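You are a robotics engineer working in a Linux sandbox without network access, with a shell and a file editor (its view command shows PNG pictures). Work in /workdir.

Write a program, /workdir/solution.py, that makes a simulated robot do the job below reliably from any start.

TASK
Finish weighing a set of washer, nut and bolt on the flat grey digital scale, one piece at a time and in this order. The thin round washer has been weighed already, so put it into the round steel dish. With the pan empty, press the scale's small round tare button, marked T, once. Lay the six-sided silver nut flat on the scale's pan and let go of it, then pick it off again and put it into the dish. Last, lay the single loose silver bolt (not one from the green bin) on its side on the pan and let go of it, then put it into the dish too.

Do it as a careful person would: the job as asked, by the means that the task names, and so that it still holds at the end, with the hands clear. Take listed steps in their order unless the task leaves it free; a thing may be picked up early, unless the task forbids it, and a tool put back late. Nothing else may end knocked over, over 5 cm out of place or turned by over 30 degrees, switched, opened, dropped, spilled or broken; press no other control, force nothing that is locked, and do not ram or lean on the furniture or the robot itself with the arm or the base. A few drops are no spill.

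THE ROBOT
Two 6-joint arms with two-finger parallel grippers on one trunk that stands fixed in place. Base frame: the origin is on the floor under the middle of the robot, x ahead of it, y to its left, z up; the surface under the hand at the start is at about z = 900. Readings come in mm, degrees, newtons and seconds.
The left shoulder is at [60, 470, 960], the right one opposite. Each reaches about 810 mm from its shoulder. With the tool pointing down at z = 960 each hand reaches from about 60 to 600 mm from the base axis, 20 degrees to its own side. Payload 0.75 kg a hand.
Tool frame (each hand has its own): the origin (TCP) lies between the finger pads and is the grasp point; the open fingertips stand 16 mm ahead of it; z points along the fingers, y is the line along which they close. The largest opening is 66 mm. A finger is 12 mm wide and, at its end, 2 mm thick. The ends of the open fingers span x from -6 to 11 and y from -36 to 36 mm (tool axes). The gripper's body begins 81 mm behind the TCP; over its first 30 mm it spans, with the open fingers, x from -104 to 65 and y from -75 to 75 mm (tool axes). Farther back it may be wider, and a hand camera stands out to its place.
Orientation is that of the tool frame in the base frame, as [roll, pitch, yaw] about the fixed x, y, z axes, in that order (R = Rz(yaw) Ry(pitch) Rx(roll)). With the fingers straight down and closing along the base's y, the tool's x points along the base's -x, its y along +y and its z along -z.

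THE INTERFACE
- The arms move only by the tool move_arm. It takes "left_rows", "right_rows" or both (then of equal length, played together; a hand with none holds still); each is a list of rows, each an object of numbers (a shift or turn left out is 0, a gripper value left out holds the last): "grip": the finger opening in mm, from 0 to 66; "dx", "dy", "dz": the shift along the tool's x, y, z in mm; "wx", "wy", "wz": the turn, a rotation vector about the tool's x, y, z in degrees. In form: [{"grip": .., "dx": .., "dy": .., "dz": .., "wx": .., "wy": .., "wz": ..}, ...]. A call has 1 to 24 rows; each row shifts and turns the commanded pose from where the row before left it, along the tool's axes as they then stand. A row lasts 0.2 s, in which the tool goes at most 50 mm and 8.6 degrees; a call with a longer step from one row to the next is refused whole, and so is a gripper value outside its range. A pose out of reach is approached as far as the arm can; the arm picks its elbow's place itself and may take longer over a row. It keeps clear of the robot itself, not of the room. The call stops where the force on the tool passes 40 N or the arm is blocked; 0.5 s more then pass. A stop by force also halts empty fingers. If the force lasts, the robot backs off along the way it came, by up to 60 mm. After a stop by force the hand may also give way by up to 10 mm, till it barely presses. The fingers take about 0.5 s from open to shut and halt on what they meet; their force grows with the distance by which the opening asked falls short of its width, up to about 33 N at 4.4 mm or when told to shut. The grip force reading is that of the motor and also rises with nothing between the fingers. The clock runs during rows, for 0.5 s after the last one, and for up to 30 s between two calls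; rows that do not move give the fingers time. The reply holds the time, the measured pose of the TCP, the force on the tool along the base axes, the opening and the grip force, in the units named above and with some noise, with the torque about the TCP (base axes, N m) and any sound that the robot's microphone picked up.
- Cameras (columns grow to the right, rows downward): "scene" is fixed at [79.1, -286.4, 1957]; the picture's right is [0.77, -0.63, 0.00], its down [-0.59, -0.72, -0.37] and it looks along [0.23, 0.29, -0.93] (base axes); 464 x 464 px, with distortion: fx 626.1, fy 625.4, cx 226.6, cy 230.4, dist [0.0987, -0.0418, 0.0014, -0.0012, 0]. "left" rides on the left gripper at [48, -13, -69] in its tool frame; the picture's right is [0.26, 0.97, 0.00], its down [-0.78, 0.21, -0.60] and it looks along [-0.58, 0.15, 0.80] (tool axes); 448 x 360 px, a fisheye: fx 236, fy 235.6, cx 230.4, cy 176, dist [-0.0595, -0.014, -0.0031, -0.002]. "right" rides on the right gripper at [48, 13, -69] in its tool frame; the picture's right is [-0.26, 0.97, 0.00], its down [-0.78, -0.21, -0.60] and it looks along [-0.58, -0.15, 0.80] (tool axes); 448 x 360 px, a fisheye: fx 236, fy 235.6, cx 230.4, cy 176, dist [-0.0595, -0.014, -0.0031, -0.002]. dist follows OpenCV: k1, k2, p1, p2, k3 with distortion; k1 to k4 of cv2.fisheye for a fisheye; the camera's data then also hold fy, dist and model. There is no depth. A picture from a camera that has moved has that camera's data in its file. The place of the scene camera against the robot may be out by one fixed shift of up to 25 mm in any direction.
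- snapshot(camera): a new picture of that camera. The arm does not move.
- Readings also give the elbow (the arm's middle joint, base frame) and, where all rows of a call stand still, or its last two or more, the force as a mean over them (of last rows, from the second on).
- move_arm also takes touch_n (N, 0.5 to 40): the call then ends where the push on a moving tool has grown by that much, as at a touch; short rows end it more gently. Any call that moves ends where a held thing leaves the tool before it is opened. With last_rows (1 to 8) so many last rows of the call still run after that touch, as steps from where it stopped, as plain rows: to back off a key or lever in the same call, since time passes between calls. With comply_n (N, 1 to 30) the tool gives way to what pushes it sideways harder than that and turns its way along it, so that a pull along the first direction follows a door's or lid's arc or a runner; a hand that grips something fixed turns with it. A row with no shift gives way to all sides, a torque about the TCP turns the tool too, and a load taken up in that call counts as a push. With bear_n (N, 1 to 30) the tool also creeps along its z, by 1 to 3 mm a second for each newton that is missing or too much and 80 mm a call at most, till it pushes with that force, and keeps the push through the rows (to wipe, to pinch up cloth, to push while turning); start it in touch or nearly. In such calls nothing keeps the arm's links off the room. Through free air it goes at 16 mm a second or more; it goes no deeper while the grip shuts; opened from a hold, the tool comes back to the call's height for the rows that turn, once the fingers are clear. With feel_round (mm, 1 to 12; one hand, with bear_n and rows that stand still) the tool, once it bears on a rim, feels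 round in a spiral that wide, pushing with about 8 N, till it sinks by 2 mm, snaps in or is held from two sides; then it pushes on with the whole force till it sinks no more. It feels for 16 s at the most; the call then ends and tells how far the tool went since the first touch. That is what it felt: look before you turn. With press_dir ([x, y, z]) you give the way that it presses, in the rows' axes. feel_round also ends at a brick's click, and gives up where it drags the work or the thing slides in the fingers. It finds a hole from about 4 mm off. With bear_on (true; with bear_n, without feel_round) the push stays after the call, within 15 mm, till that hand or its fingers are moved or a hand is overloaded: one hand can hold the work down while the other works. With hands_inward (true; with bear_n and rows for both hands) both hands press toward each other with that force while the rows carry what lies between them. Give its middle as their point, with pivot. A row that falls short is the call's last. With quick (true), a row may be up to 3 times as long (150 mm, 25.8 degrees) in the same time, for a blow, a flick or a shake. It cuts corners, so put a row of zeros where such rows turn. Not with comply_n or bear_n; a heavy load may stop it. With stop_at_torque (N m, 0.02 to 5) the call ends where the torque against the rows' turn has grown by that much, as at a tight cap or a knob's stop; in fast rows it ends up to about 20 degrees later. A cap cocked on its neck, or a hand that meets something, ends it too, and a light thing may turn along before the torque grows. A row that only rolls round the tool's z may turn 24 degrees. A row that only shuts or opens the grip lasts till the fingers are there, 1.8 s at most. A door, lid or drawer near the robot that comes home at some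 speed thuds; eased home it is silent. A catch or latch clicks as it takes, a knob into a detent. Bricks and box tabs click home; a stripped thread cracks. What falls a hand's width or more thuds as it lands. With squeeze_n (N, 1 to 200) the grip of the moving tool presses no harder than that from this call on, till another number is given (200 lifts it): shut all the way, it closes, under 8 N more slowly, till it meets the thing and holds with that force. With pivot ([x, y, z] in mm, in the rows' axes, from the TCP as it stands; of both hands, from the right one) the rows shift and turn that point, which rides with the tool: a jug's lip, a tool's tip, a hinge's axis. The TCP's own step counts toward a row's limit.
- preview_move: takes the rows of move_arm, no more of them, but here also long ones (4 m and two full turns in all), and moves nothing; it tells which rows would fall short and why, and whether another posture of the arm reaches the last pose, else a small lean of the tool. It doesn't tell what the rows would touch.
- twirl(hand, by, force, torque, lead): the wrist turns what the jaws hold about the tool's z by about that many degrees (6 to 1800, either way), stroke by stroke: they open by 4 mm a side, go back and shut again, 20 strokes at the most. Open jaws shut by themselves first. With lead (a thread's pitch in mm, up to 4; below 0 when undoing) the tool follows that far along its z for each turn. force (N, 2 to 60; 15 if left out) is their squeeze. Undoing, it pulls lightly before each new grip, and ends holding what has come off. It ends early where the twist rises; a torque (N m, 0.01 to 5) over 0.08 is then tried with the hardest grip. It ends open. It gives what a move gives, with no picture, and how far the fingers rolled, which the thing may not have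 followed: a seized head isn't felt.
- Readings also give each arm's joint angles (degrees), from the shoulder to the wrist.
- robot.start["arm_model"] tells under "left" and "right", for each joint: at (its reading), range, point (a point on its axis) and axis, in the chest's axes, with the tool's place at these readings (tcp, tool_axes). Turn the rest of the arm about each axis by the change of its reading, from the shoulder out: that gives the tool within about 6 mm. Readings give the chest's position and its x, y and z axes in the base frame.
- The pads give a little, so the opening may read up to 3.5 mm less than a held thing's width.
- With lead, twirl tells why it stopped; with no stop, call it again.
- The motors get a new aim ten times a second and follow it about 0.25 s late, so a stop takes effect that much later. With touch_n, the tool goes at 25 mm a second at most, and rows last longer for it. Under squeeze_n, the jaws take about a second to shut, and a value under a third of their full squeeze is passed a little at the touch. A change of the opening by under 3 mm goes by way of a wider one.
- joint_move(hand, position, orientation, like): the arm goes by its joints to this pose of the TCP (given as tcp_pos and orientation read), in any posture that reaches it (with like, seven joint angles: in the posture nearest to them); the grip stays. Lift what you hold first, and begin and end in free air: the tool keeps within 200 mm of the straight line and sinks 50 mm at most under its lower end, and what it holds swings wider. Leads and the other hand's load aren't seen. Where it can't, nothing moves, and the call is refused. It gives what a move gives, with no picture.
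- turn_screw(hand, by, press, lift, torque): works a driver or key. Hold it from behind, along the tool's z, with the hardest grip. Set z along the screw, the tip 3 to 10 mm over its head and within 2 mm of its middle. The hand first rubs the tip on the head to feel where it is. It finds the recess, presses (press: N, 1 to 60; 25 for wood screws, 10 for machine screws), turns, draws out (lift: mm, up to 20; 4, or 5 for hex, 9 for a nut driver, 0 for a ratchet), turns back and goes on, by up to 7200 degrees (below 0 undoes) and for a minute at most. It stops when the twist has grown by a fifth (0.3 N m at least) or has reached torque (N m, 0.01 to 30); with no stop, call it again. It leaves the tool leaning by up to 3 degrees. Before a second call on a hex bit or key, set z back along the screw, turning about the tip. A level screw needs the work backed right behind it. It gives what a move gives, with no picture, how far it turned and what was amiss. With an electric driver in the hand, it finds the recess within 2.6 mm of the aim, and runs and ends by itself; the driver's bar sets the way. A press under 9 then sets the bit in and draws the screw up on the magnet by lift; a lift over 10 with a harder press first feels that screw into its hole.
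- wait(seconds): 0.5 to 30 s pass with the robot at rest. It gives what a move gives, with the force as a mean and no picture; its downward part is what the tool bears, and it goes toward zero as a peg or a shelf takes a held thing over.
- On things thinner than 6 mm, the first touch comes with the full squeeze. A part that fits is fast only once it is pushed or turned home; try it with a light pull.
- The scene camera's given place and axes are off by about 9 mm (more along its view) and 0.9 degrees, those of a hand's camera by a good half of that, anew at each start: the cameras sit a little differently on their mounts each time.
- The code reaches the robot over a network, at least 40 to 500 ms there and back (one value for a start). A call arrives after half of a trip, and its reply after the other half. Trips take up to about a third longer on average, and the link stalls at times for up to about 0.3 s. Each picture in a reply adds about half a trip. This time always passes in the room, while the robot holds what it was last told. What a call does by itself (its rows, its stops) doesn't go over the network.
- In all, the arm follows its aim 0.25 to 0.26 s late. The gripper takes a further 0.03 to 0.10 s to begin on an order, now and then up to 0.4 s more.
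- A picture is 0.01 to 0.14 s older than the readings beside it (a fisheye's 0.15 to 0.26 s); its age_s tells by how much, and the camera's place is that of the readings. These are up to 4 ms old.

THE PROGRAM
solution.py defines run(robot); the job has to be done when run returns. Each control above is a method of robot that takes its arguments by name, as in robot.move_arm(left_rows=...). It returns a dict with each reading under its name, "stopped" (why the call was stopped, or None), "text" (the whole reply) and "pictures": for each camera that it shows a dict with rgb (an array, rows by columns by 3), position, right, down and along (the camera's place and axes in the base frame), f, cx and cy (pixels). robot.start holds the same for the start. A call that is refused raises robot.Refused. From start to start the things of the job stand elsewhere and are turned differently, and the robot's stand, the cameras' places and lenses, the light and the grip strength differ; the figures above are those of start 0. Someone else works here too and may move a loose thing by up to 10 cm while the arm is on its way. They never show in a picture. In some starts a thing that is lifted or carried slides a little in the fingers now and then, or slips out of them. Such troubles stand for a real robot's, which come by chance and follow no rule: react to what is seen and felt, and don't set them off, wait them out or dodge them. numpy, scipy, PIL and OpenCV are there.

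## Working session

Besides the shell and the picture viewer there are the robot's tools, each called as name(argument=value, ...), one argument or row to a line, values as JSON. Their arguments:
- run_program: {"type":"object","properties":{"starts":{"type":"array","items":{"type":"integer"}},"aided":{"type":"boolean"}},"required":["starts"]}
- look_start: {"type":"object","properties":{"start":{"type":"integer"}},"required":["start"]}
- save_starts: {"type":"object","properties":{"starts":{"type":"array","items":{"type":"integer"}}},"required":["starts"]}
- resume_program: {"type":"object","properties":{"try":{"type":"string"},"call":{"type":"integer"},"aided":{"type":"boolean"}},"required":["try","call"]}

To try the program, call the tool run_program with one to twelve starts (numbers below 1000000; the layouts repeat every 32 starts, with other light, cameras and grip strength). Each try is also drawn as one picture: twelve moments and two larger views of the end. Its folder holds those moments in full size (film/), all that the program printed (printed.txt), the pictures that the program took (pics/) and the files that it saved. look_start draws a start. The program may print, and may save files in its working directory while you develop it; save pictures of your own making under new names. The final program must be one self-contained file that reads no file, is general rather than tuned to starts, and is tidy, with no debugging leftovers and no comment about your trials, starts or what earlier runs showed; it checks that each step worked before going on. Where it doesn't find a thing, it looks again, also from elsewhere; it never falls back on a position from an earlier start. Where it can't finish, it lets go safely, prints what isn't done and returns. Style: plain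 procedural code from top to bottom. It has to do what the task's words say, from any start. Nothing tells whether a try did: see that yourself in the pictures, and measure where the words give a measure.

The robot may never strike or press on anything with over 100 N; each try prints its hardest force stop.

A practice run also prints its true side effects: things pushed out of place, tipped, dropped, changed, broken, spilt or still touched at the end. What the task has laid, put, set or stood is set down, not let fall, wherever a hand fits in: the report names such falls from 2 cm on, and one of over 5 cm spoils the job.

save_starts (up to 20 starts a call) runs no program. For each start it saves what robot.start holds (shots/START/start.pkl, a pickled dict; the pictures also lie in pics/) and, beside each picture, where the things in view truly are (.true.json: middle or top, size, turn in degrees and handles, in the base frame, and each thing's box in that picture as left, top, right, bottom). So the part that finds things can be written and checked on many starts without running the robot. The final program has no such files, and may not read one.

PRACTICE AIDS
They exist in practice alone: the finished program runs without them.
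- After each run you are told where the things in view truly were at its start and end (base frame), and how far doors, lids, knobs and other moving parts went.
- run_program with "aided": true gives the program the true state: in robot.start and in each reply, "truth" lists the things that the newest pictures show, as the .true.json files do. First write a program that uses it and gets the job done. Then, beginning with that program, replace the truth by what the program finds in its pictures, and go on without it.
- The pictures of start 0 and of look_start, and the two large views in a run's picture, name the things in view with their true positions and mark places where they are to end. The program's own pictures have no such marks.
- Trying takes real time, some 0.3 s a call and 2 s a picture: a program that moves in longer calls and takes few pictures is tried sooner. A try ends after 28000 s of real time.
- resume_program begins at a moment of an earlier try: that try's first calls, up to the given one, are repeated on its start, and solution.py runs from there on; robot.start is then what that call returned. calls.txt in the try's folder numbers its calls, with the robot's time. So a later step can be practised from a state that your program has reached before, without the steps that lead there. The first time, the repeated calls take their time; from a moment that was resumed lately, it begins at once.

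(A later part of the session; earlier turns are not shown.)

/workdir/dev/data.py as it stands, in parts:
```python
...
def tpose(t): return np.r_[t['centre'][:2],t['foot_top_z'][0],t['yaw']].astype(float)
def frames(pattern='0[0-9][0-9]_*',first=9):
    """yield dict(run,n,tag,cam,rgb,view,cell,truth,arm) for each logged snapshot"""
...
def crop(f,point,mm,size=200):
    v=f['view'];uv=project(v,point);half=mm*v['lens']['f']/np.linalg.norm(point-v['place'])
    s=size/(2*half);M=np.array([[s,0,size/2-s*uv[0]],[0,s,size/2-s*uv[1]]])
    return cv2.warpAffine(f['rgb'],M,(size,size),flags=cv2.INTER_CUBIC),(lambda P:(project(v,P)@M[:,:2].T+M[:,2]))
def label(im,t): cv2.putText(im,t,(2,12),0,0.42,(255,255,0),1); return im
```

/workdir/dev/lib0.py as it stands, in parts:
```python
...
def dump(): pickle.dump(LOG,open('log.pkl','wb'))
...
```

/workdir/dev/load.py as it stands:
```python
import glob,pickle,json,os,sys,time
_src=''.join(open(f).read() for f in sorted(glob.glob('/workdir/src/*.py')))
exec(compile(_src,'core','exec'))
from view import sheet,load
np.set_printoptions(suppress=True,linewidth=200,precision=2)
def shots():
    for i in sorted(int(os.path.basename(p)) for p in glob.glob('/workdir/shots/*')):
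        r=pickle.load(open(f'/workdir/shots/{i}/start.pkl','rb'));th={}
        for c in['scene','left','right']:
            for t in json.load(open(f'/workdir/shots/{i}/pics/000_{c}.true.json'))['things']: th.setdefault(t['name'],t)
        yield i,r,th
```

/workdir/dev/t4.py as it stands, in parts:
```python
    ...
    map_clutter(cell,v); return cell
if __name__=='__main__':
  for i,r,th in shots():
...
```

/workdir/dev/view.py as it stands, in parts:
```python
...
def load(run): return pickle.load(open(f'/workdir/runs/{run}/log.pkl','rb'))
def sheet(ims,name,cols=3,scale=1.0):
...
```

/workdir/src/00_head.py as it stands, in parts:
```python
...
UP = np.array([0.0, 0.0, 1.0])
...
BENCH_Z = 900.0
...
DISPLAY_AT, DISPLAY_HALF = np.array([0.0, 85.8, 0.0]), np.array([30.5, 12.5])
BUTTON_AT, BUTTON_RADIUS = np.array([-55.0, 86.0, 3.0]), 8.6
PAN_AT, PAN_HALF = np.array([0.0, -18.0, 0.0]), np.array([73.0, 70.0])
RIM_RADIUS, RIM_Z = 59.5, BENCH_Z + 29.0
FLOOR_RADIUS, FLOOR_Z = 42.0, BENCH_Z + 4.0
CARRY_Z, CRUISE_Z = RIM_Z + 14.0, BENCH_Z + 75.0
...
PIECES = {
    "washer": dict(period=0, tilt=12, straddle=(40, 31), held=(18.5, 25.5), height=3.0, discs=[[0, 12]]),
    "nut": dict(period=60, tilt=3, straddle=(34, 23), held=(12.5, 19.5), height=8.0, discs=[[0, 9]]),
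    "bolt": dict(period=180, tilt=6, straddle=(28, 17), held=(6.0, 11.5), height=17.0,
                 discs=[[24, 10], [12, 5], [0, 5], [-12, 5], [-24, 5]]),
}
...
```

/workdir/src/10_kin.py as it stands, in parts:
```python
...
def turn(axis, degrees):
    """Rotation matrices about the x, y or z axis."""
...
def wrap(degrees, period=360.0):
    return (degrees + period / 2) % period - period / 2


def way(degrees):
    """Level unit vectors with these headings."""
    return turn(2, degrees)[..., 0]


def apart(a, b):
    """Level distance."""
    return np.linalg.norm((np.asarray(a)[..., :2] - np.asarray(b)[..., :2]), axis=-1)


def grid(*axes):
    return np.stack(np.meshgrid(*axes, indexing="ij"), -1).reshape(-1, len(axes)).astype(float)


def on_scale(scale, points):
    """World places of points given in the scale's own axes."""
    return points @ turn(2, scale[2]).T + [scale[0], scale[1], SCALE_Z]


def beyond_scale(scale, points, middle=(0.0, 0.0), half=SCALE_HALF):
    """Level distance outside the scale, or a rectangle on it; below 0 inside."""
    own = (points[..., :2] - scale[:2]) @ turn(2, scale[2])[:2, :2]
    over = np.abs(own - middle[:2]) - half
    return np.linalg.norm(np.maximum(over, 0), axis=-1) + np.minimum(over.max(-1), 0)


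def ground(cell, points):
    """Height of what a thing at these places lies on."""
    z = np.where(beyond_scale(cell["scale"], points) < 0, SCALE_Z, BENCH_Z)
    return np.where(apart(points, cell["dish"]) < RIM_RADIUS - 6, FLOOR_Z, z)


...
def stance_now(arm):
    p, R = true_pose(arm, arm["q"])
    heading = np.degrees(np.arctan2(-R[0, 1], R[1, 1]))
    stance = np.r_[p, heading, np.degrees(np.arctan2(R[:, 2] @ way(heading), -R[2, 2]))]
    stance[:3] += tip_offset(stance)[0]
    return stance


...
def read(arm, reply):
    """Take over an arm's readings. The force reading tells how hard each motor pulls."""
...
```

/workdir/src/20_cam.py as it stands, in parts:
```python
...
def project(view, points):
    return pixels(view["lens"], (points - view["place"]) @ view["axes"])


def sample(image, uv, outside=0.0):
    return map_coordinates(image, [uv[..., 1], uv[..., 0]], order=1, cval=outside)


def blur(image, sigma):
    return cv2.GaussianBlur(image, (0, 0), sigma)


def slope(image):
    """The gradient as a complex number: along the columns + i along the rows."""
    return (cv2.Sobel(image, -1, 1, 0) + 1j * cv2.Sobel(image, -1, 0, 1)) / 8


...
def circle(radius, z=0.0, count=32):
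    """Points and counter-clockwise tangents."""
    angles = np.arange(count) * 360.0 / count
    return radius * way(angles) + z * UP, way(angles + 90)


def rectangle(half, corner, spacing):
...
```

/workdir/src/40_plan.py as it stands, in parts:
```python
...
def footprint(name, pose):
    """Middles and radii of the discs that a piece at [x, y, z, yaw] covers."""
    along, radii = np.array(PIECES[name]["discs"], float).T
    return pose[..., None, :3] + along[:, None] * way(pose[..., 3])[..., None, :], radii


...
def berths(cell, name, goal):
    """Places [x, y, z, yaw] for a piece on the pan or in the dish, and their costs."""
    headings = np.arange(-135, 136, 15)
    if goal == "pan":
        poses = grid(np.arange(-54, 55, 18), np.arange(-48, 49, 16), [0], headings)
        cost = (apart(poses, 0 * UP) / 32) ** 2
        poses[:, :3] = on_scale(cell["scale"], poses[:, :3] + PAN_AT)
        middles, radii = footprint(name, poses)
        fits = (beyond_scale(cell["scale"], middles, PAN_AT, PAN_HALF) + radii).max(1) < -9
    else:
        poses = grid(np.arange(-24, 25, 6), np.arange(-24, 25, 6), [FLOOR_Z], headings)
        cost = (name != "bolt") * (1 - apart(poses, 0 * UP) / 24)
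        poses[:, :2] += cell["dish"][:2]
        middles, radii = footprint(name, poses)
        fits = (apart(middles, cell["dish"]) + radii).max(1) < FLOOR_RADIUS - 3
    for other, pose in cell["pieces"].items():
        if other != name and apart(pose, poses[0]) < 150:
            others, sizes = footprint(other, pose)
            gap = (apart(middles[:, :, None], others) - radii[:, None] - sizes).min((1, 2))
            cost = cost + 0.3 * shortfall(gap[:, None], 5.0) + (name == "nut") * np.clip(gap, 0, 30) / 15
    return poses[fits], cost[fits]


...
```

View /workdir/tmp/a.png

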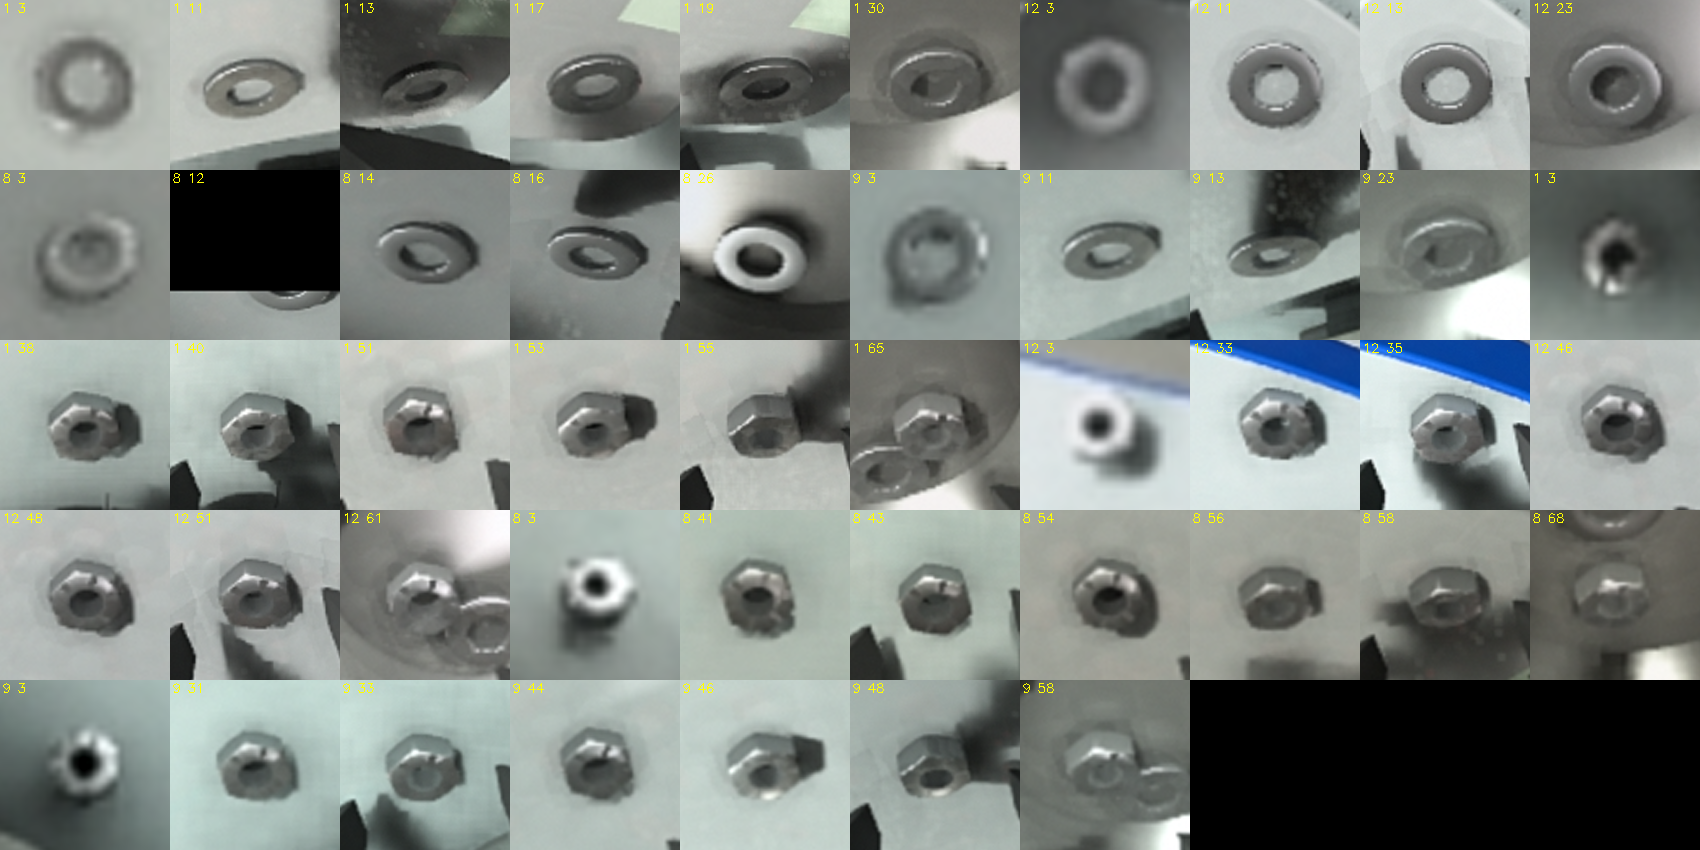

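View /workdir/tmp/b.png

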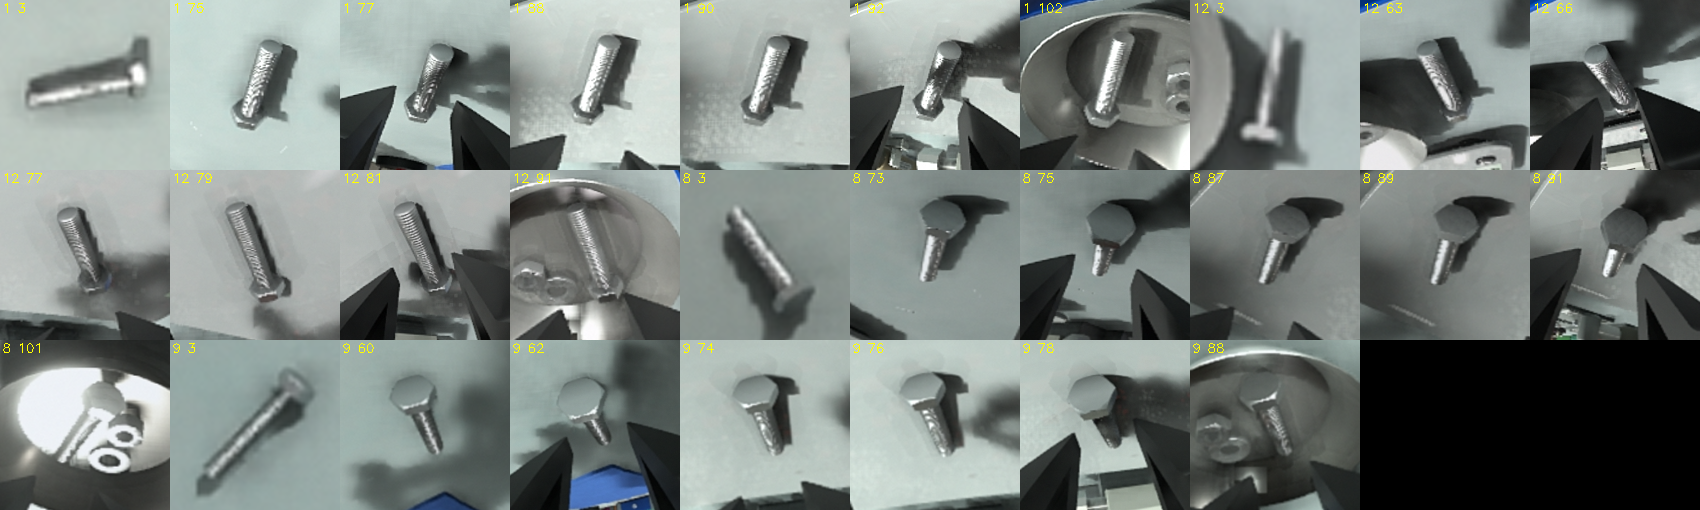

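```bash
cd /workdir; cat > src/30_see.py <<'E'


# ---------------------------------------------------------------- finding the pieces and the dish

def rim_edges(sides, radius, z, face, crease, parts=1):
    """Samples of the edge round one end of a prism whose end faces along `face` * z.

    A row holds a point, the edge's run there, the normals of the two faces that
    meet, and how much the edge counts where both faces are in sight.
    """
    normal = way(np.repeat(np.arange(sides) * 360.0 / sides + 90, parts))
    run = np.cross(UP, normal) * 2 * abs(radius) * np.tan(np.pi / sides) / parts
    points = radius * normal + run * np.tile(np.arange(parts) - (parts - 1) / 2, sides)[:, None] + z * UP
    return np.c_[points, run, normal, 0 * normal + face * UP, np.full(len(run), crease)]


def side_edges(sides, radius, low, high, crease, parts):
    """Samples of the edges along a prism, in the same form."""
    angles = np.repeat(np.arange(sides) * 360.0 / sides + 90, parts)
    heights = np.tile(low + (np.arange(parts) + 0.5) * (high - low) / parts, sides)
    points = radius / np.cos(np.pi / sides) * way(angles + 180 / sides) + heights[:, None] * UP
    return np.c_[points, 0 * points + (high - low) / parts * UP, way(angles), way(angles + 360 / sides),
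                 np.full(len(points), crease)]


def laid_over(edges, R, at):
    moved = np.c_[(edges[:, :12].reshape(-1, 3) @ R.T).reshape(-1, 12), edges[:, 12]]
    moved[:, :3] += at
    return moved


def make_shapes():
    """Per thing: its edges, the turn after which it looks the same, a disc [middle, normal, radius]
    that hides what is behind it (a hole, if the radius is below 0), and a plain border round it."""
    washer = [rim_edges(20, 12, 2.5, 1, 0.6), rim_edges(20, 12, 0, -1, 0), rim_edges(14, -6.5, 2.5, 1, 1)]
    nut = [rim_edges(6, 8, 7.4, 1, 0.6, 3), rim_edges(6, 8, 0.6, -1, 0, 3), side_edges(6, 8, 1, 7, 0.3, 2),
           rim_edges(12, -4.4, 8, 1, 1)]
    bolt = [rim_edges(6, 8.5, 28.5, 1, 0.6, 2), rim_edges(6, 8.5, 22.5, -1, 0.6, 2), side_edges(6, 8.5, 22.5, 28.5, 0.3, 1),
            side_edges(10, 4.7, -28, 22, 0, 6), rim_edges(10, 4.7, -28.5, -1, 0.6)]
    lying = turn(1, 90) @ turn(2, 90)
    dish = [rim_edges(48, RIM_RADIUS, RIM_Z - BENCH_Z, 1, 1), rim_edges(32, -FLOOR_RADIUS, FLOOR_Z - BENCH_Z, 1, 0.7)]
    return {
        "washer": dict(edges=np.vstack(washer), period=0, disc=None, border=circle(19, 1.0, 16)[0]),
        "nut": dict(edges=np.vstack(nut), period=60, disc=None, border=circle(19, 4.0, 16)[0]),
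        "bolt": dict(edges=laid_over(np.vstack(bolt), lying, 8.5 * UP), period=360,
                     disc=(np.array([25.5, 0, 8.5]), np.array([1.0, 0, 0]), 9.0),
                     border=rectangle((46, 20), 12, 9)[0] + 7 * UP),
        "dish": dict(edges=np.vstack(dish), period=0, disc=((RIM_Z - BENCH_Z) * UP, UP, -RIM_RADIUS),
                     border=circle(RIM_RADIUS + 30, 15.0, 16)[0]),
    }


SHAPES = make_shapes()


def edge_field(view, spread):
    """Edge directions as doubled angles, so that light on dark and dark on light look alike, and edge strength."""
    gradient = slope(view["light"])
    power = np.abs(gradient) ** 2
    field = gradient ** 2 / (0.5 * power + 0.5 * blur(power, 2.0) + 0.022 ** 2)
    layers = np.dstack([field.real, field.imag, np.abs(field), np.ones_like(power)]).astype(np.float32)
    return blur(layers * cv2.erode(view["seen"], np.ones((3, 3)))[..., None], spread)


def match(view, field, shape, poses):
    """How well a shape at each pose [x, y, z, yaw] fits the picture's edges, with a plain border round it."""
    edges, R = shape["edges"], turn(2, poses[:, 3])
    eye = ((view["place"] - poses[:, :3])[:, None] @ R)
    sight = eye - edges[:, :3]
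    facing = (sight * edges[:, 6:9]).sum(-1) > 0, (sight * edges[:, 9:12]).sum(-1) > 0
    weight = np.where(facing[0] != facing[1], 1.0, facing[0] * edges[:, 12])
    if shape["disc"] is not None:
        middle, normal, radius = shape["disc"]
        share = (middle - edges[:, :3]) @ normal / (sight @ normal + 1e-9)
        off = np.linalg.norm(edges[:, :3] + share[..., None] * sight - middle, axis=-1)
        weight[(share > 0.001) & (np.sign(radius) * off < radius) & (np.abs((middle - edges[:, :3]) @ normal) > 4)] = 0
    row, column = np.nonzero(weight)
    points = poses[row, :3] + np.einsum("nij,nj->ni", R[row], edges[column, :3])
    uv = project(view, points)
    run = (project(view, points + 0.1 * np.einsum("nij,nj->ni", R[row], edges[column, 3:6])) - uv) @ [1, 1j]
    length = np.abs(run) + 1e-6
    weight = weight[row, column] * length
    across = -(run / length) ** 2
    fit = sample(field[..., 0], uv) * across.real + sample(field[..., 1], uv) * across.imag
    total, seen, fit = (np.bincount(row, weight * value, len(poses)) for value in (1.0, sample(field[..., 3], uv), fit))
    border = project(view, poses[:, None, :3] + shape["border"] @ np.swapaxes(R, 1, 2))
    return fit / (np.maximum(seen, 0.75 * total) + 1e-6) - 0.5 * sample(field[..., 2], border, 0.3).mean(1)


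def seek(view, name, places, step, count=6):
    """The best poses of a shape near the given places, `step` apart, as (score, pose), best first."""
    shape = SHAPES[name]
    size = np.median(np.linalg.norm(places - view["place"], axis=1)) / view["lens"]["f"]
    coarse, fine = edge_field(view, np.clip(0.3 * step / size, 0.5, 3.0)), edge_field(view, 0.5)
    if name != "dish":
        uv = project(view, places + PIECES[name]["height"] / 2 * UP)
        places = places[sample(blur(fine[..., 2], 5.0 / size), uv) > 0.16]
    turns = np.arange(0, max(shape["period"], 1), 15.0)
    poses = np.c_[np.repeat(places, len(turns), axis=0), np.tile(turns, len(places))]
    scores = np.concatenate([np.zeros(0)] + [match(view, coarse, shape, poses[k:k + 2000])
                                             for k in range(0, len(poses), 2000)])
    nudges = grid([0, -1, 1], [0, -1, 1], [0], [0, -2.5, 2.5] if shape["period"] else [0])
    found = []
    while len(found) < count and scores.size and scores.max() > 0.05:
        pose = poses[scores.argmax()]
        scores[(apart(poses, pose) < 3 * step) & (np.abs(wrap(poses[:, 3] - pose[3])) < 90)] = 0
        for stride in (0.5, 0.5, 0.33, 0.33, 0.2, 0.2, 0.1, 0.1):
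            trials = pose + nudges * stride * step
            fits = match(view, coarse if stride > 0.4 else fine, shape, trials)
            pose = trials[fits.argmax()]
        found.append((fits.max(), pose))
    return sorted(found, key=lambda hit: -hit[0])
E
cd dev; cat > t10.py <<'E'
from data import *
F=[f for f in frames() if f['cam']!='scene']
pickle.dump(F,open('/workdir/tmp/F.pkl','wb'))
def local(f,n,shape,field,z=True):
    pose=f['cell']['pieces'][n].copy() if n!='dish' else np.r_[f['cell']['dish'],0]
    if n!='dish': pose[2]=ground(f['cell'],pose)
    if n=='bolt': pose[3]+=180
    if n=='nut': pose[3]+=NUT0
    p0=pose.copy()
    nud=grid([0,-1,1],[0,-1,1],[0],[0,-2.5,2.5] if shape['period'] else [0])
    for s in(1.5,1,1,.6,.6,.3,.3):
        t=pose+nud*s;m=match(f['view'],field,shape,t);pose=t[m.argmax()]
    return m.max(),pose-p0
NUT0=0
if __name__=='__main__':
  for n in ['washer','nut','bolt','dish']:
    fs=[f for f in F if (n in f['tag'] and f['tag'].startswith('home')) or (n=='dish' and 'dish' in f['tag'] and f['tag'][:3] in('set','mov'))]
    R=[local(f,n,SHAPES[n],edge_field(f['view'],.5)) for f in fs]
    s=np.array([r[0] for r in R]);d=np.array([r[1] for r in R])
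    print(n,len(fs),'score',np.sort(s)[::max(1,len(s)//8)],'dxy',np.sort(np.hypot(d[:,0],d[:,1]))[::max(1,len(s)//8)],'dyaw',np.sort(d[:,3])[::max(1,len(s)//8)])
E
python3 t10.py
```

```text
washer 11 score [-0.14  0.5   0.59  0.66  0.67  0.79  0.81  0.81  0.81  0.85  0.89] dxy [0.3  0.3  0.42 0.67 0.67 0.76 0.76 1.34 1.82 2.34 3.11] dyaw [0. 0. 0. 0. 0. 0. 0. 0. 0. 0. 0.]
nut 16 score [0.39 0.53 0.62 0.64 0.66 0.68 0.69 0.72] dxy [0.3  0.42 0.67 0.85 0.92 1.06 1.17 1.7 ] dyaw [-5.5  -3.75 -2.5  -1.25 -0.75  0.    2.    3.75]
bolt 16 score [0.41 0.5  0.56 0.56 0.58 0.6  0.62 0.68] dxy [0.54 0.81 0.85 1.04 1.53 1.68 2.06 2.69] dyaw [-4.5   0.    0.75  1.25  1.75  1.75  2.    3.  ]
dish 24 score [0.32 0.4  0.42 0.48 0.51 0.54 0.56 0.59] dxy [0.   0.3  0.42 0.67 0.78 0.85 0.94 1.44] dyaw [0. 0. 0. 0. 0. 0. 0. 0.]
```

```bash
cd /workdir/dev; cat > t11.py <<'E'
from data import *
from t10 import local
F=pickle.load(open('/workdir/tmp/F.pkl','rb'))
def washer(p): return dict(SHAPES['washer'],edges=np.vstack([rim_edges(20,p[0],p[2],1,.6),rim_edges(20,p[0],p[3],-1,0),rim_edges(14,-p[1],p[2],1,1)]))
def nut(p): return dict(SHAPES['nut'],edges=np.vstack([rim_edges(6,p[0],p[1],1,.6,3),rim_edges(6,p[0],p[2],-1,0,3),side_edges(6,p[0],1,7,.3,2),rim_edges(12,-p[3],p[4],1,1)]))
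def bolt(p):
    e=[rim_edges(6,p[0],p[1],1,.6,2),rim_edges(6,p[0],p[2],-1,.6,2),side_edges(6,p[0],p[2],p[1],.3,1),side_edges(10,p[3],p[4],22,0,6),rim_edges(10,p[3],p[4],-1,.6)]
    return dict(SHAPES['bolt'],edges=laid_over(np.vstack(e),turn(1,90-p[6]*2)@turn(2,90),p[5]*UP))
def dish(p): return dict(SHAPES['dish'],edges=np.vstack([rim_edges(48,p[0],p[1],1,1),rim_edges(32,-p[2],p[3],1,.7)]))
for n,mk,p in [('washer',washer,[12,6.5,2.5,0]),('nut',nut,[8,7.4,.6,4.4,8]),('bolt',bolt,[8.5,28.5,22.5,4.7,-28.5,8.5,0]),('dish',dish,[59.5,29,42,4])]:
    fs=[f for f in F if (n in f['tag'] and f['tag'].startswith('home')) or (n=='dish' and 'dish' in f['tag'] and f['tag'][:3] in('set','mov'))][:18]
    fl=[edge_field(f['view'],.5) for f in fs]; p=np.array(p,float)
    ev=lambda p:np.mean([local(f,n,mk(p),x)[0] for f,x in zip(fs,fl)])
    b=b0=ev(p)
    for st in(.8,.4,.2):
        for i in range(len(p)):
            for sg in(1,-1):
                while True:
                    q=p.copy();q[i]+=sg*st;s=ev(q)
                    if s>b+1e-3: b,p=s,q
                    else: break
    print(n,round(b0,3),round(b,3),p)
E
time python3 t11.py
```

```text
washer 0.658 0.701 [11.8  5.7  2.9  0.8]
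nut 0.629 0.769 [8.4 7.6 0.4 4.2 8. ]
bolt 0.579 0.661 [  8.5  28.7  23.5   4.5 -29.1   8.1   1.4]
dish 0.51 0.7 [58.7 29.8 43.2  2.8]
real	0m31.493s
user	0m30.517s
sys	0m1.068s
```

```bash
cd /workdir; python3 - <<'E'
s=open('src/30_see.py').read()
a=s.index('    washer = [rim_edges'); b=s.index('    return {\n')
s=s[:a]+'''    washer = [rim_edges(20, 11.9, 2.8, 1, 0.6), rim_edges(20, 11.9, 0.5, -1, 0), rim_edges(14, -5.6, 2.8, 1, 1)]
    nut = [rim_edges(6, 8.4, 7.6, 1, 0.6, 3), rim_edges(6, 8.4, 0.4, -1, 0, 3), side_edges(6, 8.4, 1, 7, 0.3, 2),
           rim_edges(12, -4.2, 8, 1, 1)]
    bolt = [rim_edges(6, 8.5, 28.7, 1, 0.6, 2), rim_edges(6, 8.5, 23.4, -1, 0.6, 2),
            side_edges(6, 8.5, 23.4, 28.7, 0.3, 1), side_edges(10, 4.5, -29, 22, 0, 6), rim_edges(10, 4.5, -29, -1, 0.6)]
    lying = turn(1, 87.2) @ turn(2, 90)
    dish = [rim_edges(48, RIM_RADIUS, RIM_Z - BENCH_Z, 1, 1), rim_edges(32, -FLOOR_RADIUS, 3.0, 1, 0.7)]
'''+s[b:]
s=s.replace('lying, 8.5 * UP','lying, 8.1 * UP').replace('np.array([25.5, 0, 8.5])','np.array([26.0, 0, 9.3])')
open('src/30_see.py','w').write(s)
s=open('src/00_head.py').read()
s=s.replace('RIM_RADIUS, RIM_Z = 59.5, BENCH_Z + 29.0','RIM_RADIUS, RIM_Z = 58.8, BENCH_Z + 29.5').replace('FLOOR_RADIUS, FLOOR_Z = 42.0,','FLOOR_RADIUS, FLOOR_Z = 43.2,')
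open('src/00_head.py','w').write(s)
s=open('src/40_plan.py').read()
s=s.replace('< FLOOR_RADIUS - 3','< FLOOR_RADIUS - 4')
open('src/40_plan.py','w').write(s)
E
cat >> src/30_see.py <<'E'


def places_in_view(view, middle, reach, step):
    """A grid of bench places round `middle` that a view shows well enough."""
    span = np.arange(-np.ceil(reach / step), np.ceil(reach / step) + 1) * step
    places = grid(span + middle[0], span + middle[1], [BENCH_Z])
    places = places[apart(places, middle) <= reach]
    steep = apart(places, view["place"]) < 3.2 * (view["place"][2] - BENCH_Z)
    return places[steep & (sample(view["seen"], project(view, places + 12 * UP)) > 0.5)]
E
cd dev; cat > t12.py <<'E'
from data import *
F=pickle.load(open('/workdir/tmp/F.pkl','rb'))
ims=[];T={n:[] for n in SHAPES};Fa={n:[] for n in SHAPES};tt={n:[] for n in SHAPES}
for f in F[::int(sys.argv[1])]:
    if f['tag'].startswith('set'): names=['dish'] if 'dish' in f['tag'] else []
    else: names=list(SHAPES)
    for n in names:
        cell=f['cell'];true=cell['pieces'][n] if n!='dish' else cell['dish']
        step=dict(washer=2.5,nut=2.5,bolt=3.5,dish=4)[n]
        t0=time.time();pl=places_in_view(f['view'],stance_now(f['arm']),150,step)
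        if n!='dish': pl[:,2]=ground(cell,pl)
        if not len(pl): continue
        hits=seek(f['view'],n,pl,step);tt[n].append(time.time()-t0)
        good=[h for h in hits if apart(h[1],true)<5];bad=[h for h in hits if apart(h[1],true)>(12 if n!='bolt' else 30)]
        expected=(n in f['tag']) and apart(pl,true).min()<4
        if expected: T[n].append((good[0][0] if good else 0,f,good[0][1] if good else np.r_[true[:3],0]))
        if bad: Fa[n].append((bad[0][0],f,bad[0][1]))
for n in SHAPES:
    T[n].sort(key=lambda x:x[0]);Fa[n].sort(key=lambda x:-x[0])
    print(n,'time %.2f'%np.mean(tt[n]),len(T[n]),'true',np.array([x[0] for x in T[n][:12]]),'false',np.array([x[0] for x in Fa[n][:10]]))
    for lab,(s,f,p) in [('T',x) for x in T[n][:5]]+[('F',x) for x in Fa[n][:5]]:
        im,pr=crop(f,p[:3]+4*UP,dict(washer=25,nut=25,bolt=45,dish=90)[n],170)
        for u in pr(p[:3]+SHAPES[n]['edges'][:,:3]@turn(2,p[3]).T): cv2.circle(im,tuple(np.round(u).astype(int)),0,(255,0,0),-1)
        ims.append(label(im,'%s%.2f %s %d'%(lab,s,f['run'][9:],f['n'])))
sheet(ims,'a',10)
E
time python3 t12.py 1
```

```text
washer time 0.28 14 true [0.   0.42 0.53 0.64 0.67 0.73 0.74 0.74 0.81 0.84 0.84 0.85] false [0.64 0.61 0.6  0.57 0.56 0.56 0.53 0.52 0.52 0.51]
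nut time 0.81 24 true [0.   0.47 0.47 0.5  0.57 0.61 0.63 0.66 0.77 0.78 0.79 0.79] false [0.54 0.5  0.49 0.47 0.45 0.45 0.44 0.42 0.42 0.42]
bolt time 2.74 24 true [0.   0.   0.   0.   0.   0.   0.55 0.57 0.57 0.59 0.61 0.62] false [0.66 0.65 0.63 0.63 0.62 0.61 0.6  0.58 0.56 0.56]
dish time 0.31 24 true [0.39 0.39 0.48 0.52 0.54 0.58 0.6  0.6  0.62 0.62 0.63 0.66] false [0.46 0.39 0.39 0.36 0.36 0.35 0.32 0.32 0.32 0.31]
real	4m59.872s
user	7m19.286s
sys	0m6.083s
```

View /workdir/tmp/a.png

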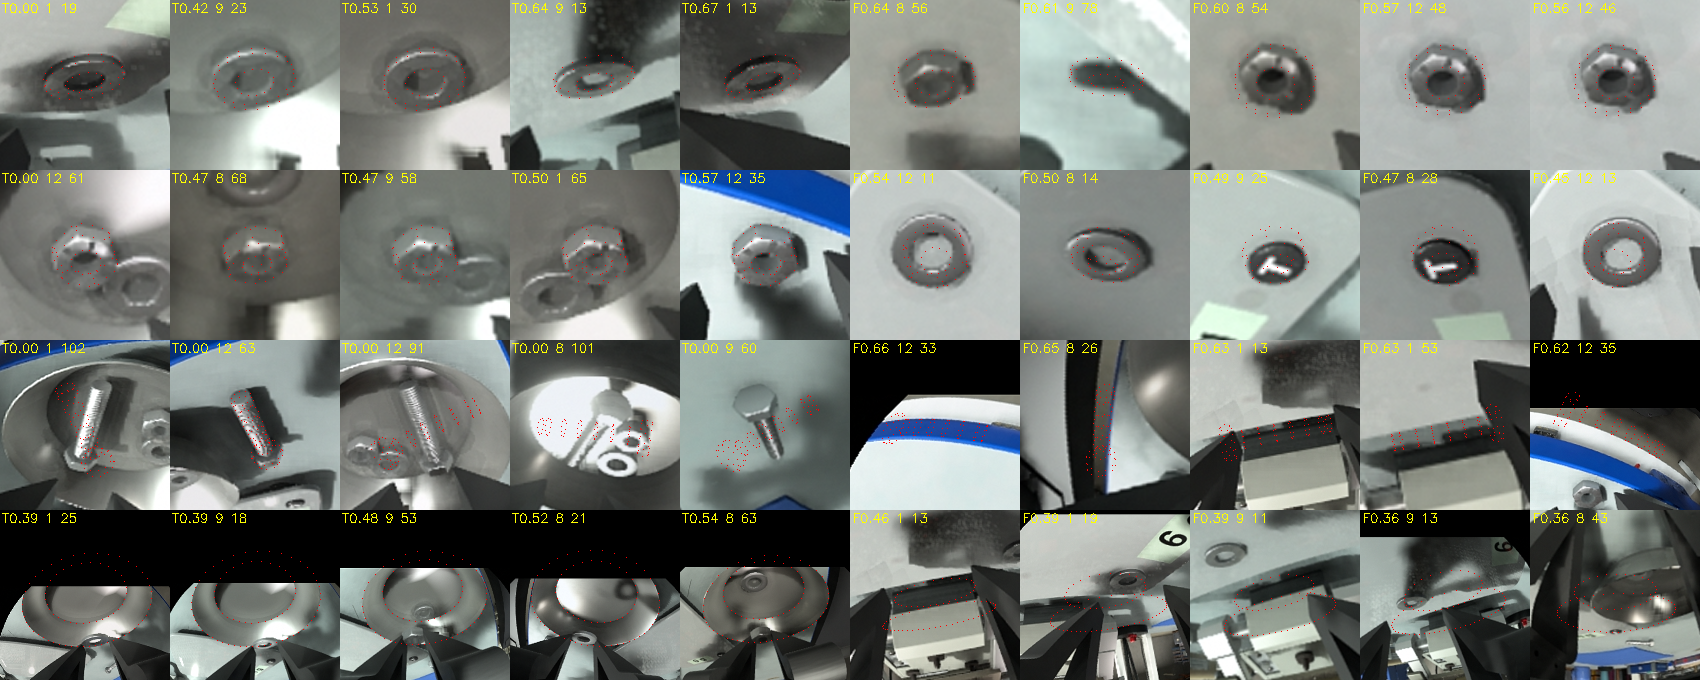

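```bash
cd /workdir; python3 - <<'E'
s=open('src/30_see.py').read()
a=s.index('    length = np.abs(run) + 1e-6'); b=s.index('def seek(')
s=s[:a]+'''    weight = weight[row, column] * (np.abs(run) + 1e-6)
    across = -np.exp(2j * np.angle(run))
    bias = (np.bincount(row, weight * across.real) - 1j * np.bincount(row, weight * across.imag)) / np.bincount(row, weight)
    weight /= 1 + 0.6 * np.abs(bias[row]) + 1.55 * (across * bias[row]).real
    fit, _, _, seen = (values := sample_layers(field, uv)).T
    fit = values[:, 0] * across.real + values[:, 1] * across.imag
    total, seen, fit = (np.bincount(row, weight * value, len(poses)) for value in (1.0, seen, fit))
    border = project(view, poses[:, None, :3] + shape["border"] @ np.swapaxes(R, 1, 2))
    return fit / (np.maximum(seen, 0.75 * total) + 1e-6) - 0.5 * sample(field[..., 2], border, 0.3).mean(1)


'''+s[b:]
s=s.replace('''    fit, _, _, seen = (values := sample_layers(field, uv)).T
    fit = values[:, 0] * across.real + values[:, 1] * across.imag
    total, seen, fit = (np.bincount(row, weight * value, len(poses)) for value in (1.0, seen, fit))
''','''    fit = sample(field[..., 0], uv) * across.real + sample(field[..., 1], uv) * across.imag
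    total, seen, fit = (np.bincount(row, weight * value) for value in (1.0, sample(field[..., 3], uv), fit))
''')
s=s.replace('''    """How well a shape at each pose [x, y, z, yaw] fits the picture's edges, with a plain border round it."""''',
'''    """How well a shape at each pose [x, y, z, yaw] fits the picture's edges, with a plain border round it.

    Edges that run in the shape's main direction count for less, so that a straight line doesn't pass for it.
    """''')
s=s.replace('''    bias = (np.bincount(row, weight * across.real) - 1j * np.bincount(row, weight * across.imag)) / np.bincount(row, weight)
    weight /= 1 + 0.6 * np.abs(bias[row]) + 1.55 * (across * bias[row]).real
''','''    bias = np.bincount(row, weight * across.real) - 1j * np.bincount(row, weight * across.imag)
    weight *= np.exp(-BAL * (across * bias[row]).real / np.bincount(row, weight)[row])
''')
s=s.replace("SHAPES = make_shapes()","SHAPES = make_shapes()\nBAL = 1.8")
s+='''

def unclaimed(cell, name, places):
    """Which places are not taken by the scale's controls or by another piece."""
    scale = cell["scale"]
    free = (apart(places, on_scale(scale, BUTTON_AT)) > 15) & (beyond_scale(scale, places, DISPLAY_AT, DISPLAY_HALF) > 2)
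    for other, pose in cell["pieces"].items():
        if other != name:
            middles, radii = footprint(other, pose)
            free &= (apart(places[:, None], middles) > radii + 3).all(1)
    return free
'''
open('src/30_see.py','w').write(s)
E
cd dev; cat > t12.py <<'E'
import os; os.environ['OMP_NUM_THREADS']=os.environ['OPENBLAS_NUM_THREADS']='1'
from data import *
import multiprocessing as mp
cv2.setNumThreads(1)
F=pickle.load(open('/workdir/tmp/F.pkl','rb'))[::int(sys.argv[1])]
NAMES=sys.argv[2].split(',')
def work(i):
    f=F[i];out=[]
    for n in NAMES:
        if f['tag'].startswith('set') and (n!='dish' or 'dish' not in f['tag']): continue
        if n not in f['tag'] and i%3: continue
        cell=f['cell'];true=cell['pieces'][n] if n!='dish' else cell['dish']
        cell['pieces']['bolt']=tpose(f['truth']['bolt'])+[0,0,0,180]
        step=dict(washer=2.5,nut=2.5,bolt=3.5,dish=4)[n]
        t0=time.time();pl=places_in_view(f['view'],stance_now(f['arm']),130,step)
        if n!='dish': pl[:,2]=ground(cell,pl);pl=pl[unclaimed(cell,n,pl)]
        if not len(pl): continue
        hits=seek(f['view'],n,pl,step)
        good=[h for h in hits if apart(h[1],true)<5];bad=[h for h in hits if apart(h[1],true)>(12 if n!='bolt' else 30)]
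        if (n in f['tag']) and apart(pl,true).min()<4: out.append((n,'T',good[0][0] if good else 0,i,good[0][1] if good else np.r_[true[:3],0],time.time()-t0))
        if bad: out.append((n,'F',bad[0][0],i,bad[0][1],time.time()-t0))
    return out
with mp.Pool(2) as P: R=sum(P.map(work,range(len(F)),1),[])
ims=[]
for n in NAMES:
    T=sorted([r for r in R if r[:2]==(n,'T')],key=lambda r:r[2]);Fa=sorted([r for r in R if r[:2]==(n,'F')],key=lambda r:-r[2])
    print(n,'time %.2f'%np.mean([r[5] for r in T]),len(T),'true',np.array([x[2] for x in T[:12]]),'false',np.array([x[2] for x in Fa[:8]]))
    for _,lab,s,i,p,_ in T[:5]+Fa[:5]:
        f=F[i];im,pr=crop(f,p[:3]+4*UP,dict(washer=25,nut=25,bolt=45,dish=90)[n],150)
        for u in pr(p[:3]+SHAPES[n]['edges'][:,:3]@turn(2,p[3]).T): cv2.circle(im,tuple(np.round(u).astype(int)),0,(255,0,0),-1)
        ims.append(label(im,'%s%.2f %s %d'%(lab,s,f['run'][9:],f['n'])))
sheet(ims,'a',10)
E
time python3 t12.py 1 washer,nut,bolt,dish
```

```text
washer time 0.23 14 true [0.38 0.49 0.5  0.51 0.53 0.67 0.68 0.69 0.7  0.74 0.77 0.79] false [0.44 0.37 0.36 0.32 0.31 0.31 0.28 0.28]
nut time 0.51 24 true [0.   0.42 0.46 0.47 0.52 0.57 0.6  0.64 0.75 0.76 0.77 0.78] false [0.46 0.39 0.38 0.36 0.36 0.36 0.33 0.3 ]
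bolt time 2.08 24 true [0.   0.   0.   0.   0.   0.48 0.49 0.51 0.51 0.54 0.54 0.55] false [0.55 0.48 0.48 0.46 0.46 0.45 0.45 0.44]
dish time 0.26 24 true [0.43 0.46 0.59 0.59 0.63 0.63 0.67 0.67 0.68 0.68 0.71 0.74] false [0.35 0.31 0.3  0.29 0.28 0.27 0.26 0.25]
real	1m7.082s
user	2m3.575s
sys	0m2.915s
```

View /workdir/tmp/a.png

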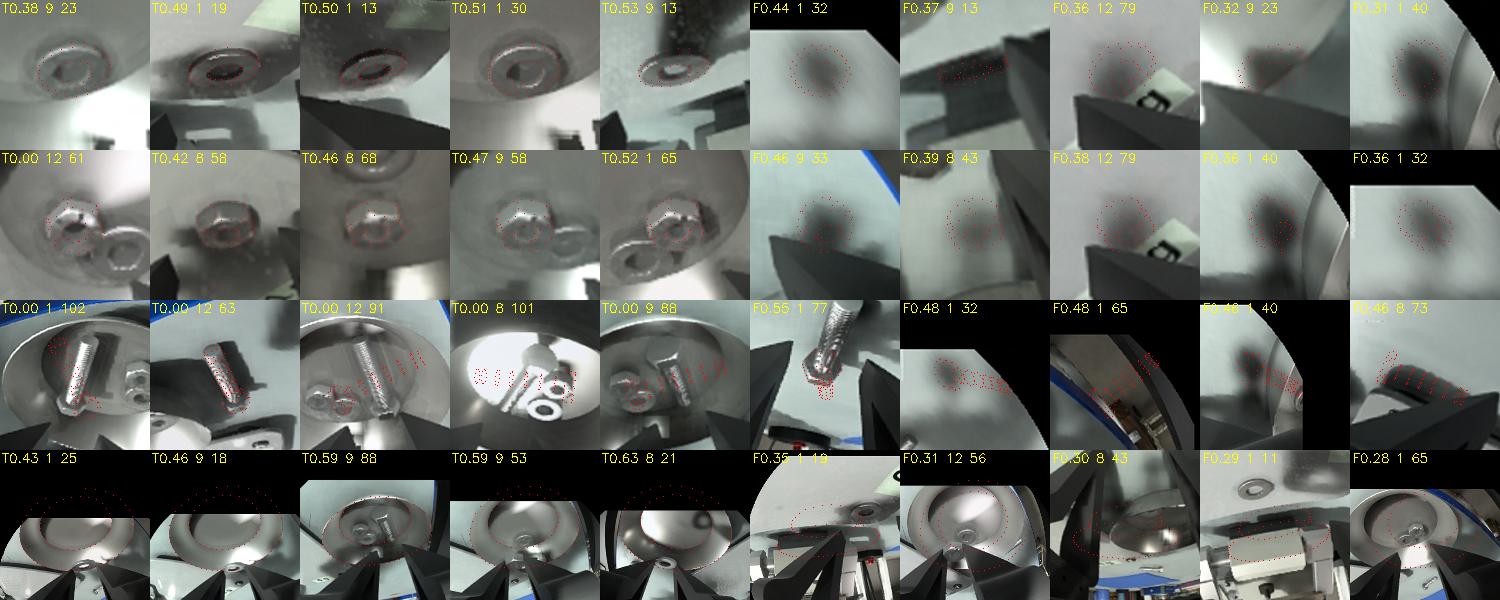

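```bash
cd /workdir; python3 - <<'E'
s=open('src/30_see.py').read()
a=s.index('def edge_field'); b=s.index('def match(')
s=s[:a]+'''def edge_field(view, spread):
    """Layers: the doubled angle of sharp edges (so that light on dark and dark on light look alike) as
    two components, their strength, and where the picture counts. Soft shadows are left out."""
    gradient = slope(view["light"])
    power = np.maximum(np.abs(gradient) - SOFT * np.abs(slope(blur(view["light"], 2.5))), 0) ** 2
    strength = power / (0.5 * power + 0.5 * blur(power, 2.0) + EPS ** 2)
    doubled = 2 * np.angle(gradient)
    layers = np.dstack([strength * np.cos(doubled), strength * np.sin(doubled), strength, np.ones_like(power)])
    return blur(layers.astype(np.float32) * cv2.erode(view["seen"], np.ones((3, 3)))[..., None], spread)


'''+s[b:]
a=s.index('def seek('); b=s.index('def places_in_view')
s=s[:a]+'''def seek(view, name, places, step):
    """The best poses of a shape near the given places, `step` apart, as (score, pose), best first."""
    shape = SHAPES[name]
    size = np.median(np.linalg.norm(places - view["place"], axis=1)) / view["lens"]["f"]
    coarse, fine = edge_field(view, np.clip(0.4 * step / size, 0.6, 4.0)), edge_field(view, 0.6)
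    if name != "dish":
        uv = project(view, places + PIECES[name]["height"] / 2 * UP)
        places = places[sample(blur(fine[..., 2], 5.0 / size), uv) > 0.1]
    turns = np.arange(0, max(shape["period"], 1), 15.0)
    poses = np.c_[np.repeat(places, len(turns), axis=0), np.tile(turns, len(places))]
    if not len(poses):
        return []
    scores = np.concatenate([match(view, coarse, shape, poses[k:k + 2000]) for k in range(0, len(poses), 2000)])
    nudges = step * grid([0, -1, 1], [0, -1, 1], [0], [0, -3, 3] if shape["period"] else [0])
    for count, stride in ((80, 0.4), (40, 0.3), (12, 0.25), (8, 0.2), (6, 0.1), (6, 0.1)):
        kept = []
        while len(kept) < count and scores.max() > -9:
            kept.append(poses[scores.argmax()])
            near = step * (1.2 if count > 20 else 3.0)
            scores[(apart(poses, kept[-1]) < near) & (np.abs(wrap(poses[:, 3] - kept[-1][3])) < 5 * near)] = -9
        trials = np.array(kept)[:, None] + stride * nudges
        fits = match(view, fine, shape, trials.reshape(-1, 4)).reshape(len(kept), -1)
        poses, scores = trials[np.arange(len(kept)), fits.argmax(1)], fits.max(1)
    return [(scores[k], poses[k]) for k in np.argsort(-scores)]


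'''+s[b:]
s=s.replace("BAL = 1.8","BAL, SOFT, EPS = 1.8, 0.9, 0.014")
open('src/30_see.py','w').write(s)
E
cd dev; time python3 t12.py 1 washer,nut,bolt,dish
```

```text
washer time 0.23 14 true [0.41 0.5  0.53 0.56 0.56 0.64 0.64 0.67 0.75 0.75 0.76 0.76] false [0.32 0.3  0.27 0.26 0.26 0.25 0.24 0.23]
nut time 0.60 24 true [0.44 0.47 0.48 0.55 0.57 0.62 0.62 0.68 0.69 0.69 0.71 0.73] false [0.35 0.34 0.32 0.3  0.29 0.29 0.29 0.29]
bolt time 1.96 24 true [0.   0.   0.36 0.36 0.45 0.46 0.48 0.49 0.49 0.51 0.52 0.55] false [0.58 0.46 0.46 0.45 0.44 0.43 0.43 0.39]
dish time 0.28 24 true [0.4  0.46 0.54 0.54 0.59 0.61 0.63 0.66 0.67 0.67 0.67 0.7 ] false [0.32 0.28 0.26 0.22 0.21 0.21 0.2  0.2 ]
real	1m8.951s
user	2m5.800s
sys	0m4.475s
```

View /workdir/tmp/a.png

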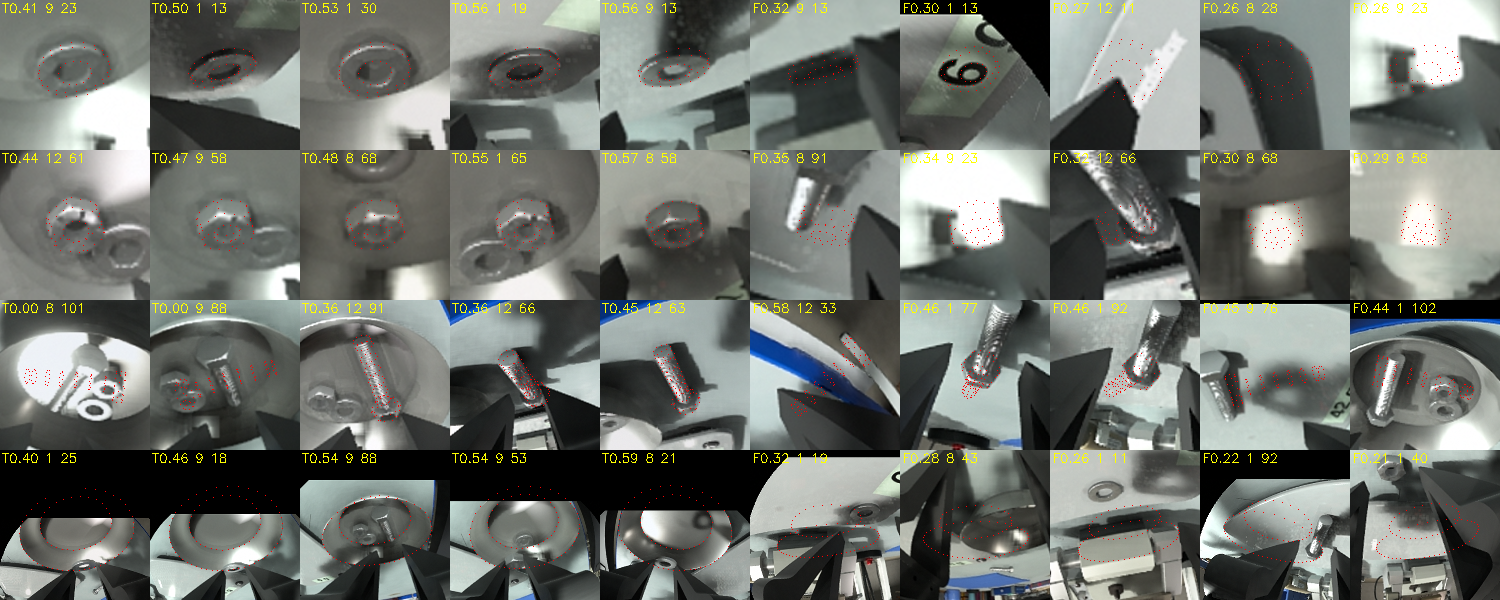

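```bash
cd /workdir; python3 - <<'E'
s=open('src/30_see.py').read()
a=s.index('    weight = weight[row, column] * (np.abs'); b=s.index('def seek(')
s=s[:a]+'''    weight = weight[row, column] * (np.abs(run) + 1e-6)
    across = -np.exp(2j * np.angle(run))
    bias = np.bincount(row, weight * across.real) - 1j * np.bincount(row, weight * across.imag)
    weight *= np.exp(-BAL * (across * bias[row]).real / np.bincount(row, weight)[row])
    fit = sample(field[..., 0], uv) * across.real + sample(field[..., 1], uv) * across.imag
    total, seen, fit = (np.bincount(2 * row + (column >= shape["second"]), weight * value, 2 * len(poses)).reshape(-1, 2)
                        for value in (1.0, sample(field[..., 3], uv), fit))
    parts = fit / (np.maximum(seen, 0.75 * total) + 1e-6)
    border = project(view, poses[:, None, :3] + shape["border"] @ np.swapaxes(R, 1, 2))
    return 0.6 * parts[:, 0] + 0.4 * parts[:, 1] - PAR * np.ptp(parts, axis=1) - BOR * sample(field[..., 2], border, 0.3).mean(1)


'''+s[b:]
s=s.replace("BAL, SOFT, EPS = 1.8, 0.9, 0.014","BAL, SOFT, EPS, PAR, BOR = 1.8, 0.9, 0.014, 0.2, 0.6")
s=s.replace('dict(edges=np.vstack(washer),','dict(edges=np.vstack(washer), second=40,').replace('dict(edges=np.vstack(nut),','dict(edges=np.vstack(nut), second=48,').replace('8.1 * UP), period','8.1 * UP), second=30, period').replace('dict(edges=np.vstack(dish),','dict(edges=np.vstack(dish), second=48,')
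open('src/30_see.py','w').write(s)
E
cd dev; time python3 t12.py 1 washer,nut,bolt,dish
```

```text
washer time 0.23 14 true [0.34 0.46 0.47 0.51 0.52 0.62 0.64 0.64 0.7  0.71 0.71 0.73] false [0.23 0.22 0.21 0.2  0.2  0.2  0.19 0.19]
nut time 0.60 24 true [0.4  0.4  0.4  0.41 0.44 0.48 0.52 0.53 0.62 0.66 0.66 0.68] false [0.27 0.24 0.22 0.22 0.22 0.22 0.22 0.21]
bolt time 1.94 24 true [0.   0.   0.   0.2  0.32 0.36 0.39 0.39 0.4  0.46 0.48 0.49] false [0.36 0.33 0.31 0.3  0.3  0.3  0.3  0.3 ]
dish time 0.27 24 true [0.37 0.42 0.49 0.51 0.56 0.56 0.58 0.6  0.61 0.61 0.62 0.62] false [0.29 0.28 0.23 0.2  0.2  0.17 0.17 0.17]
real	1m8.187s
user	2m5.361s
sys	0m4.987s
```

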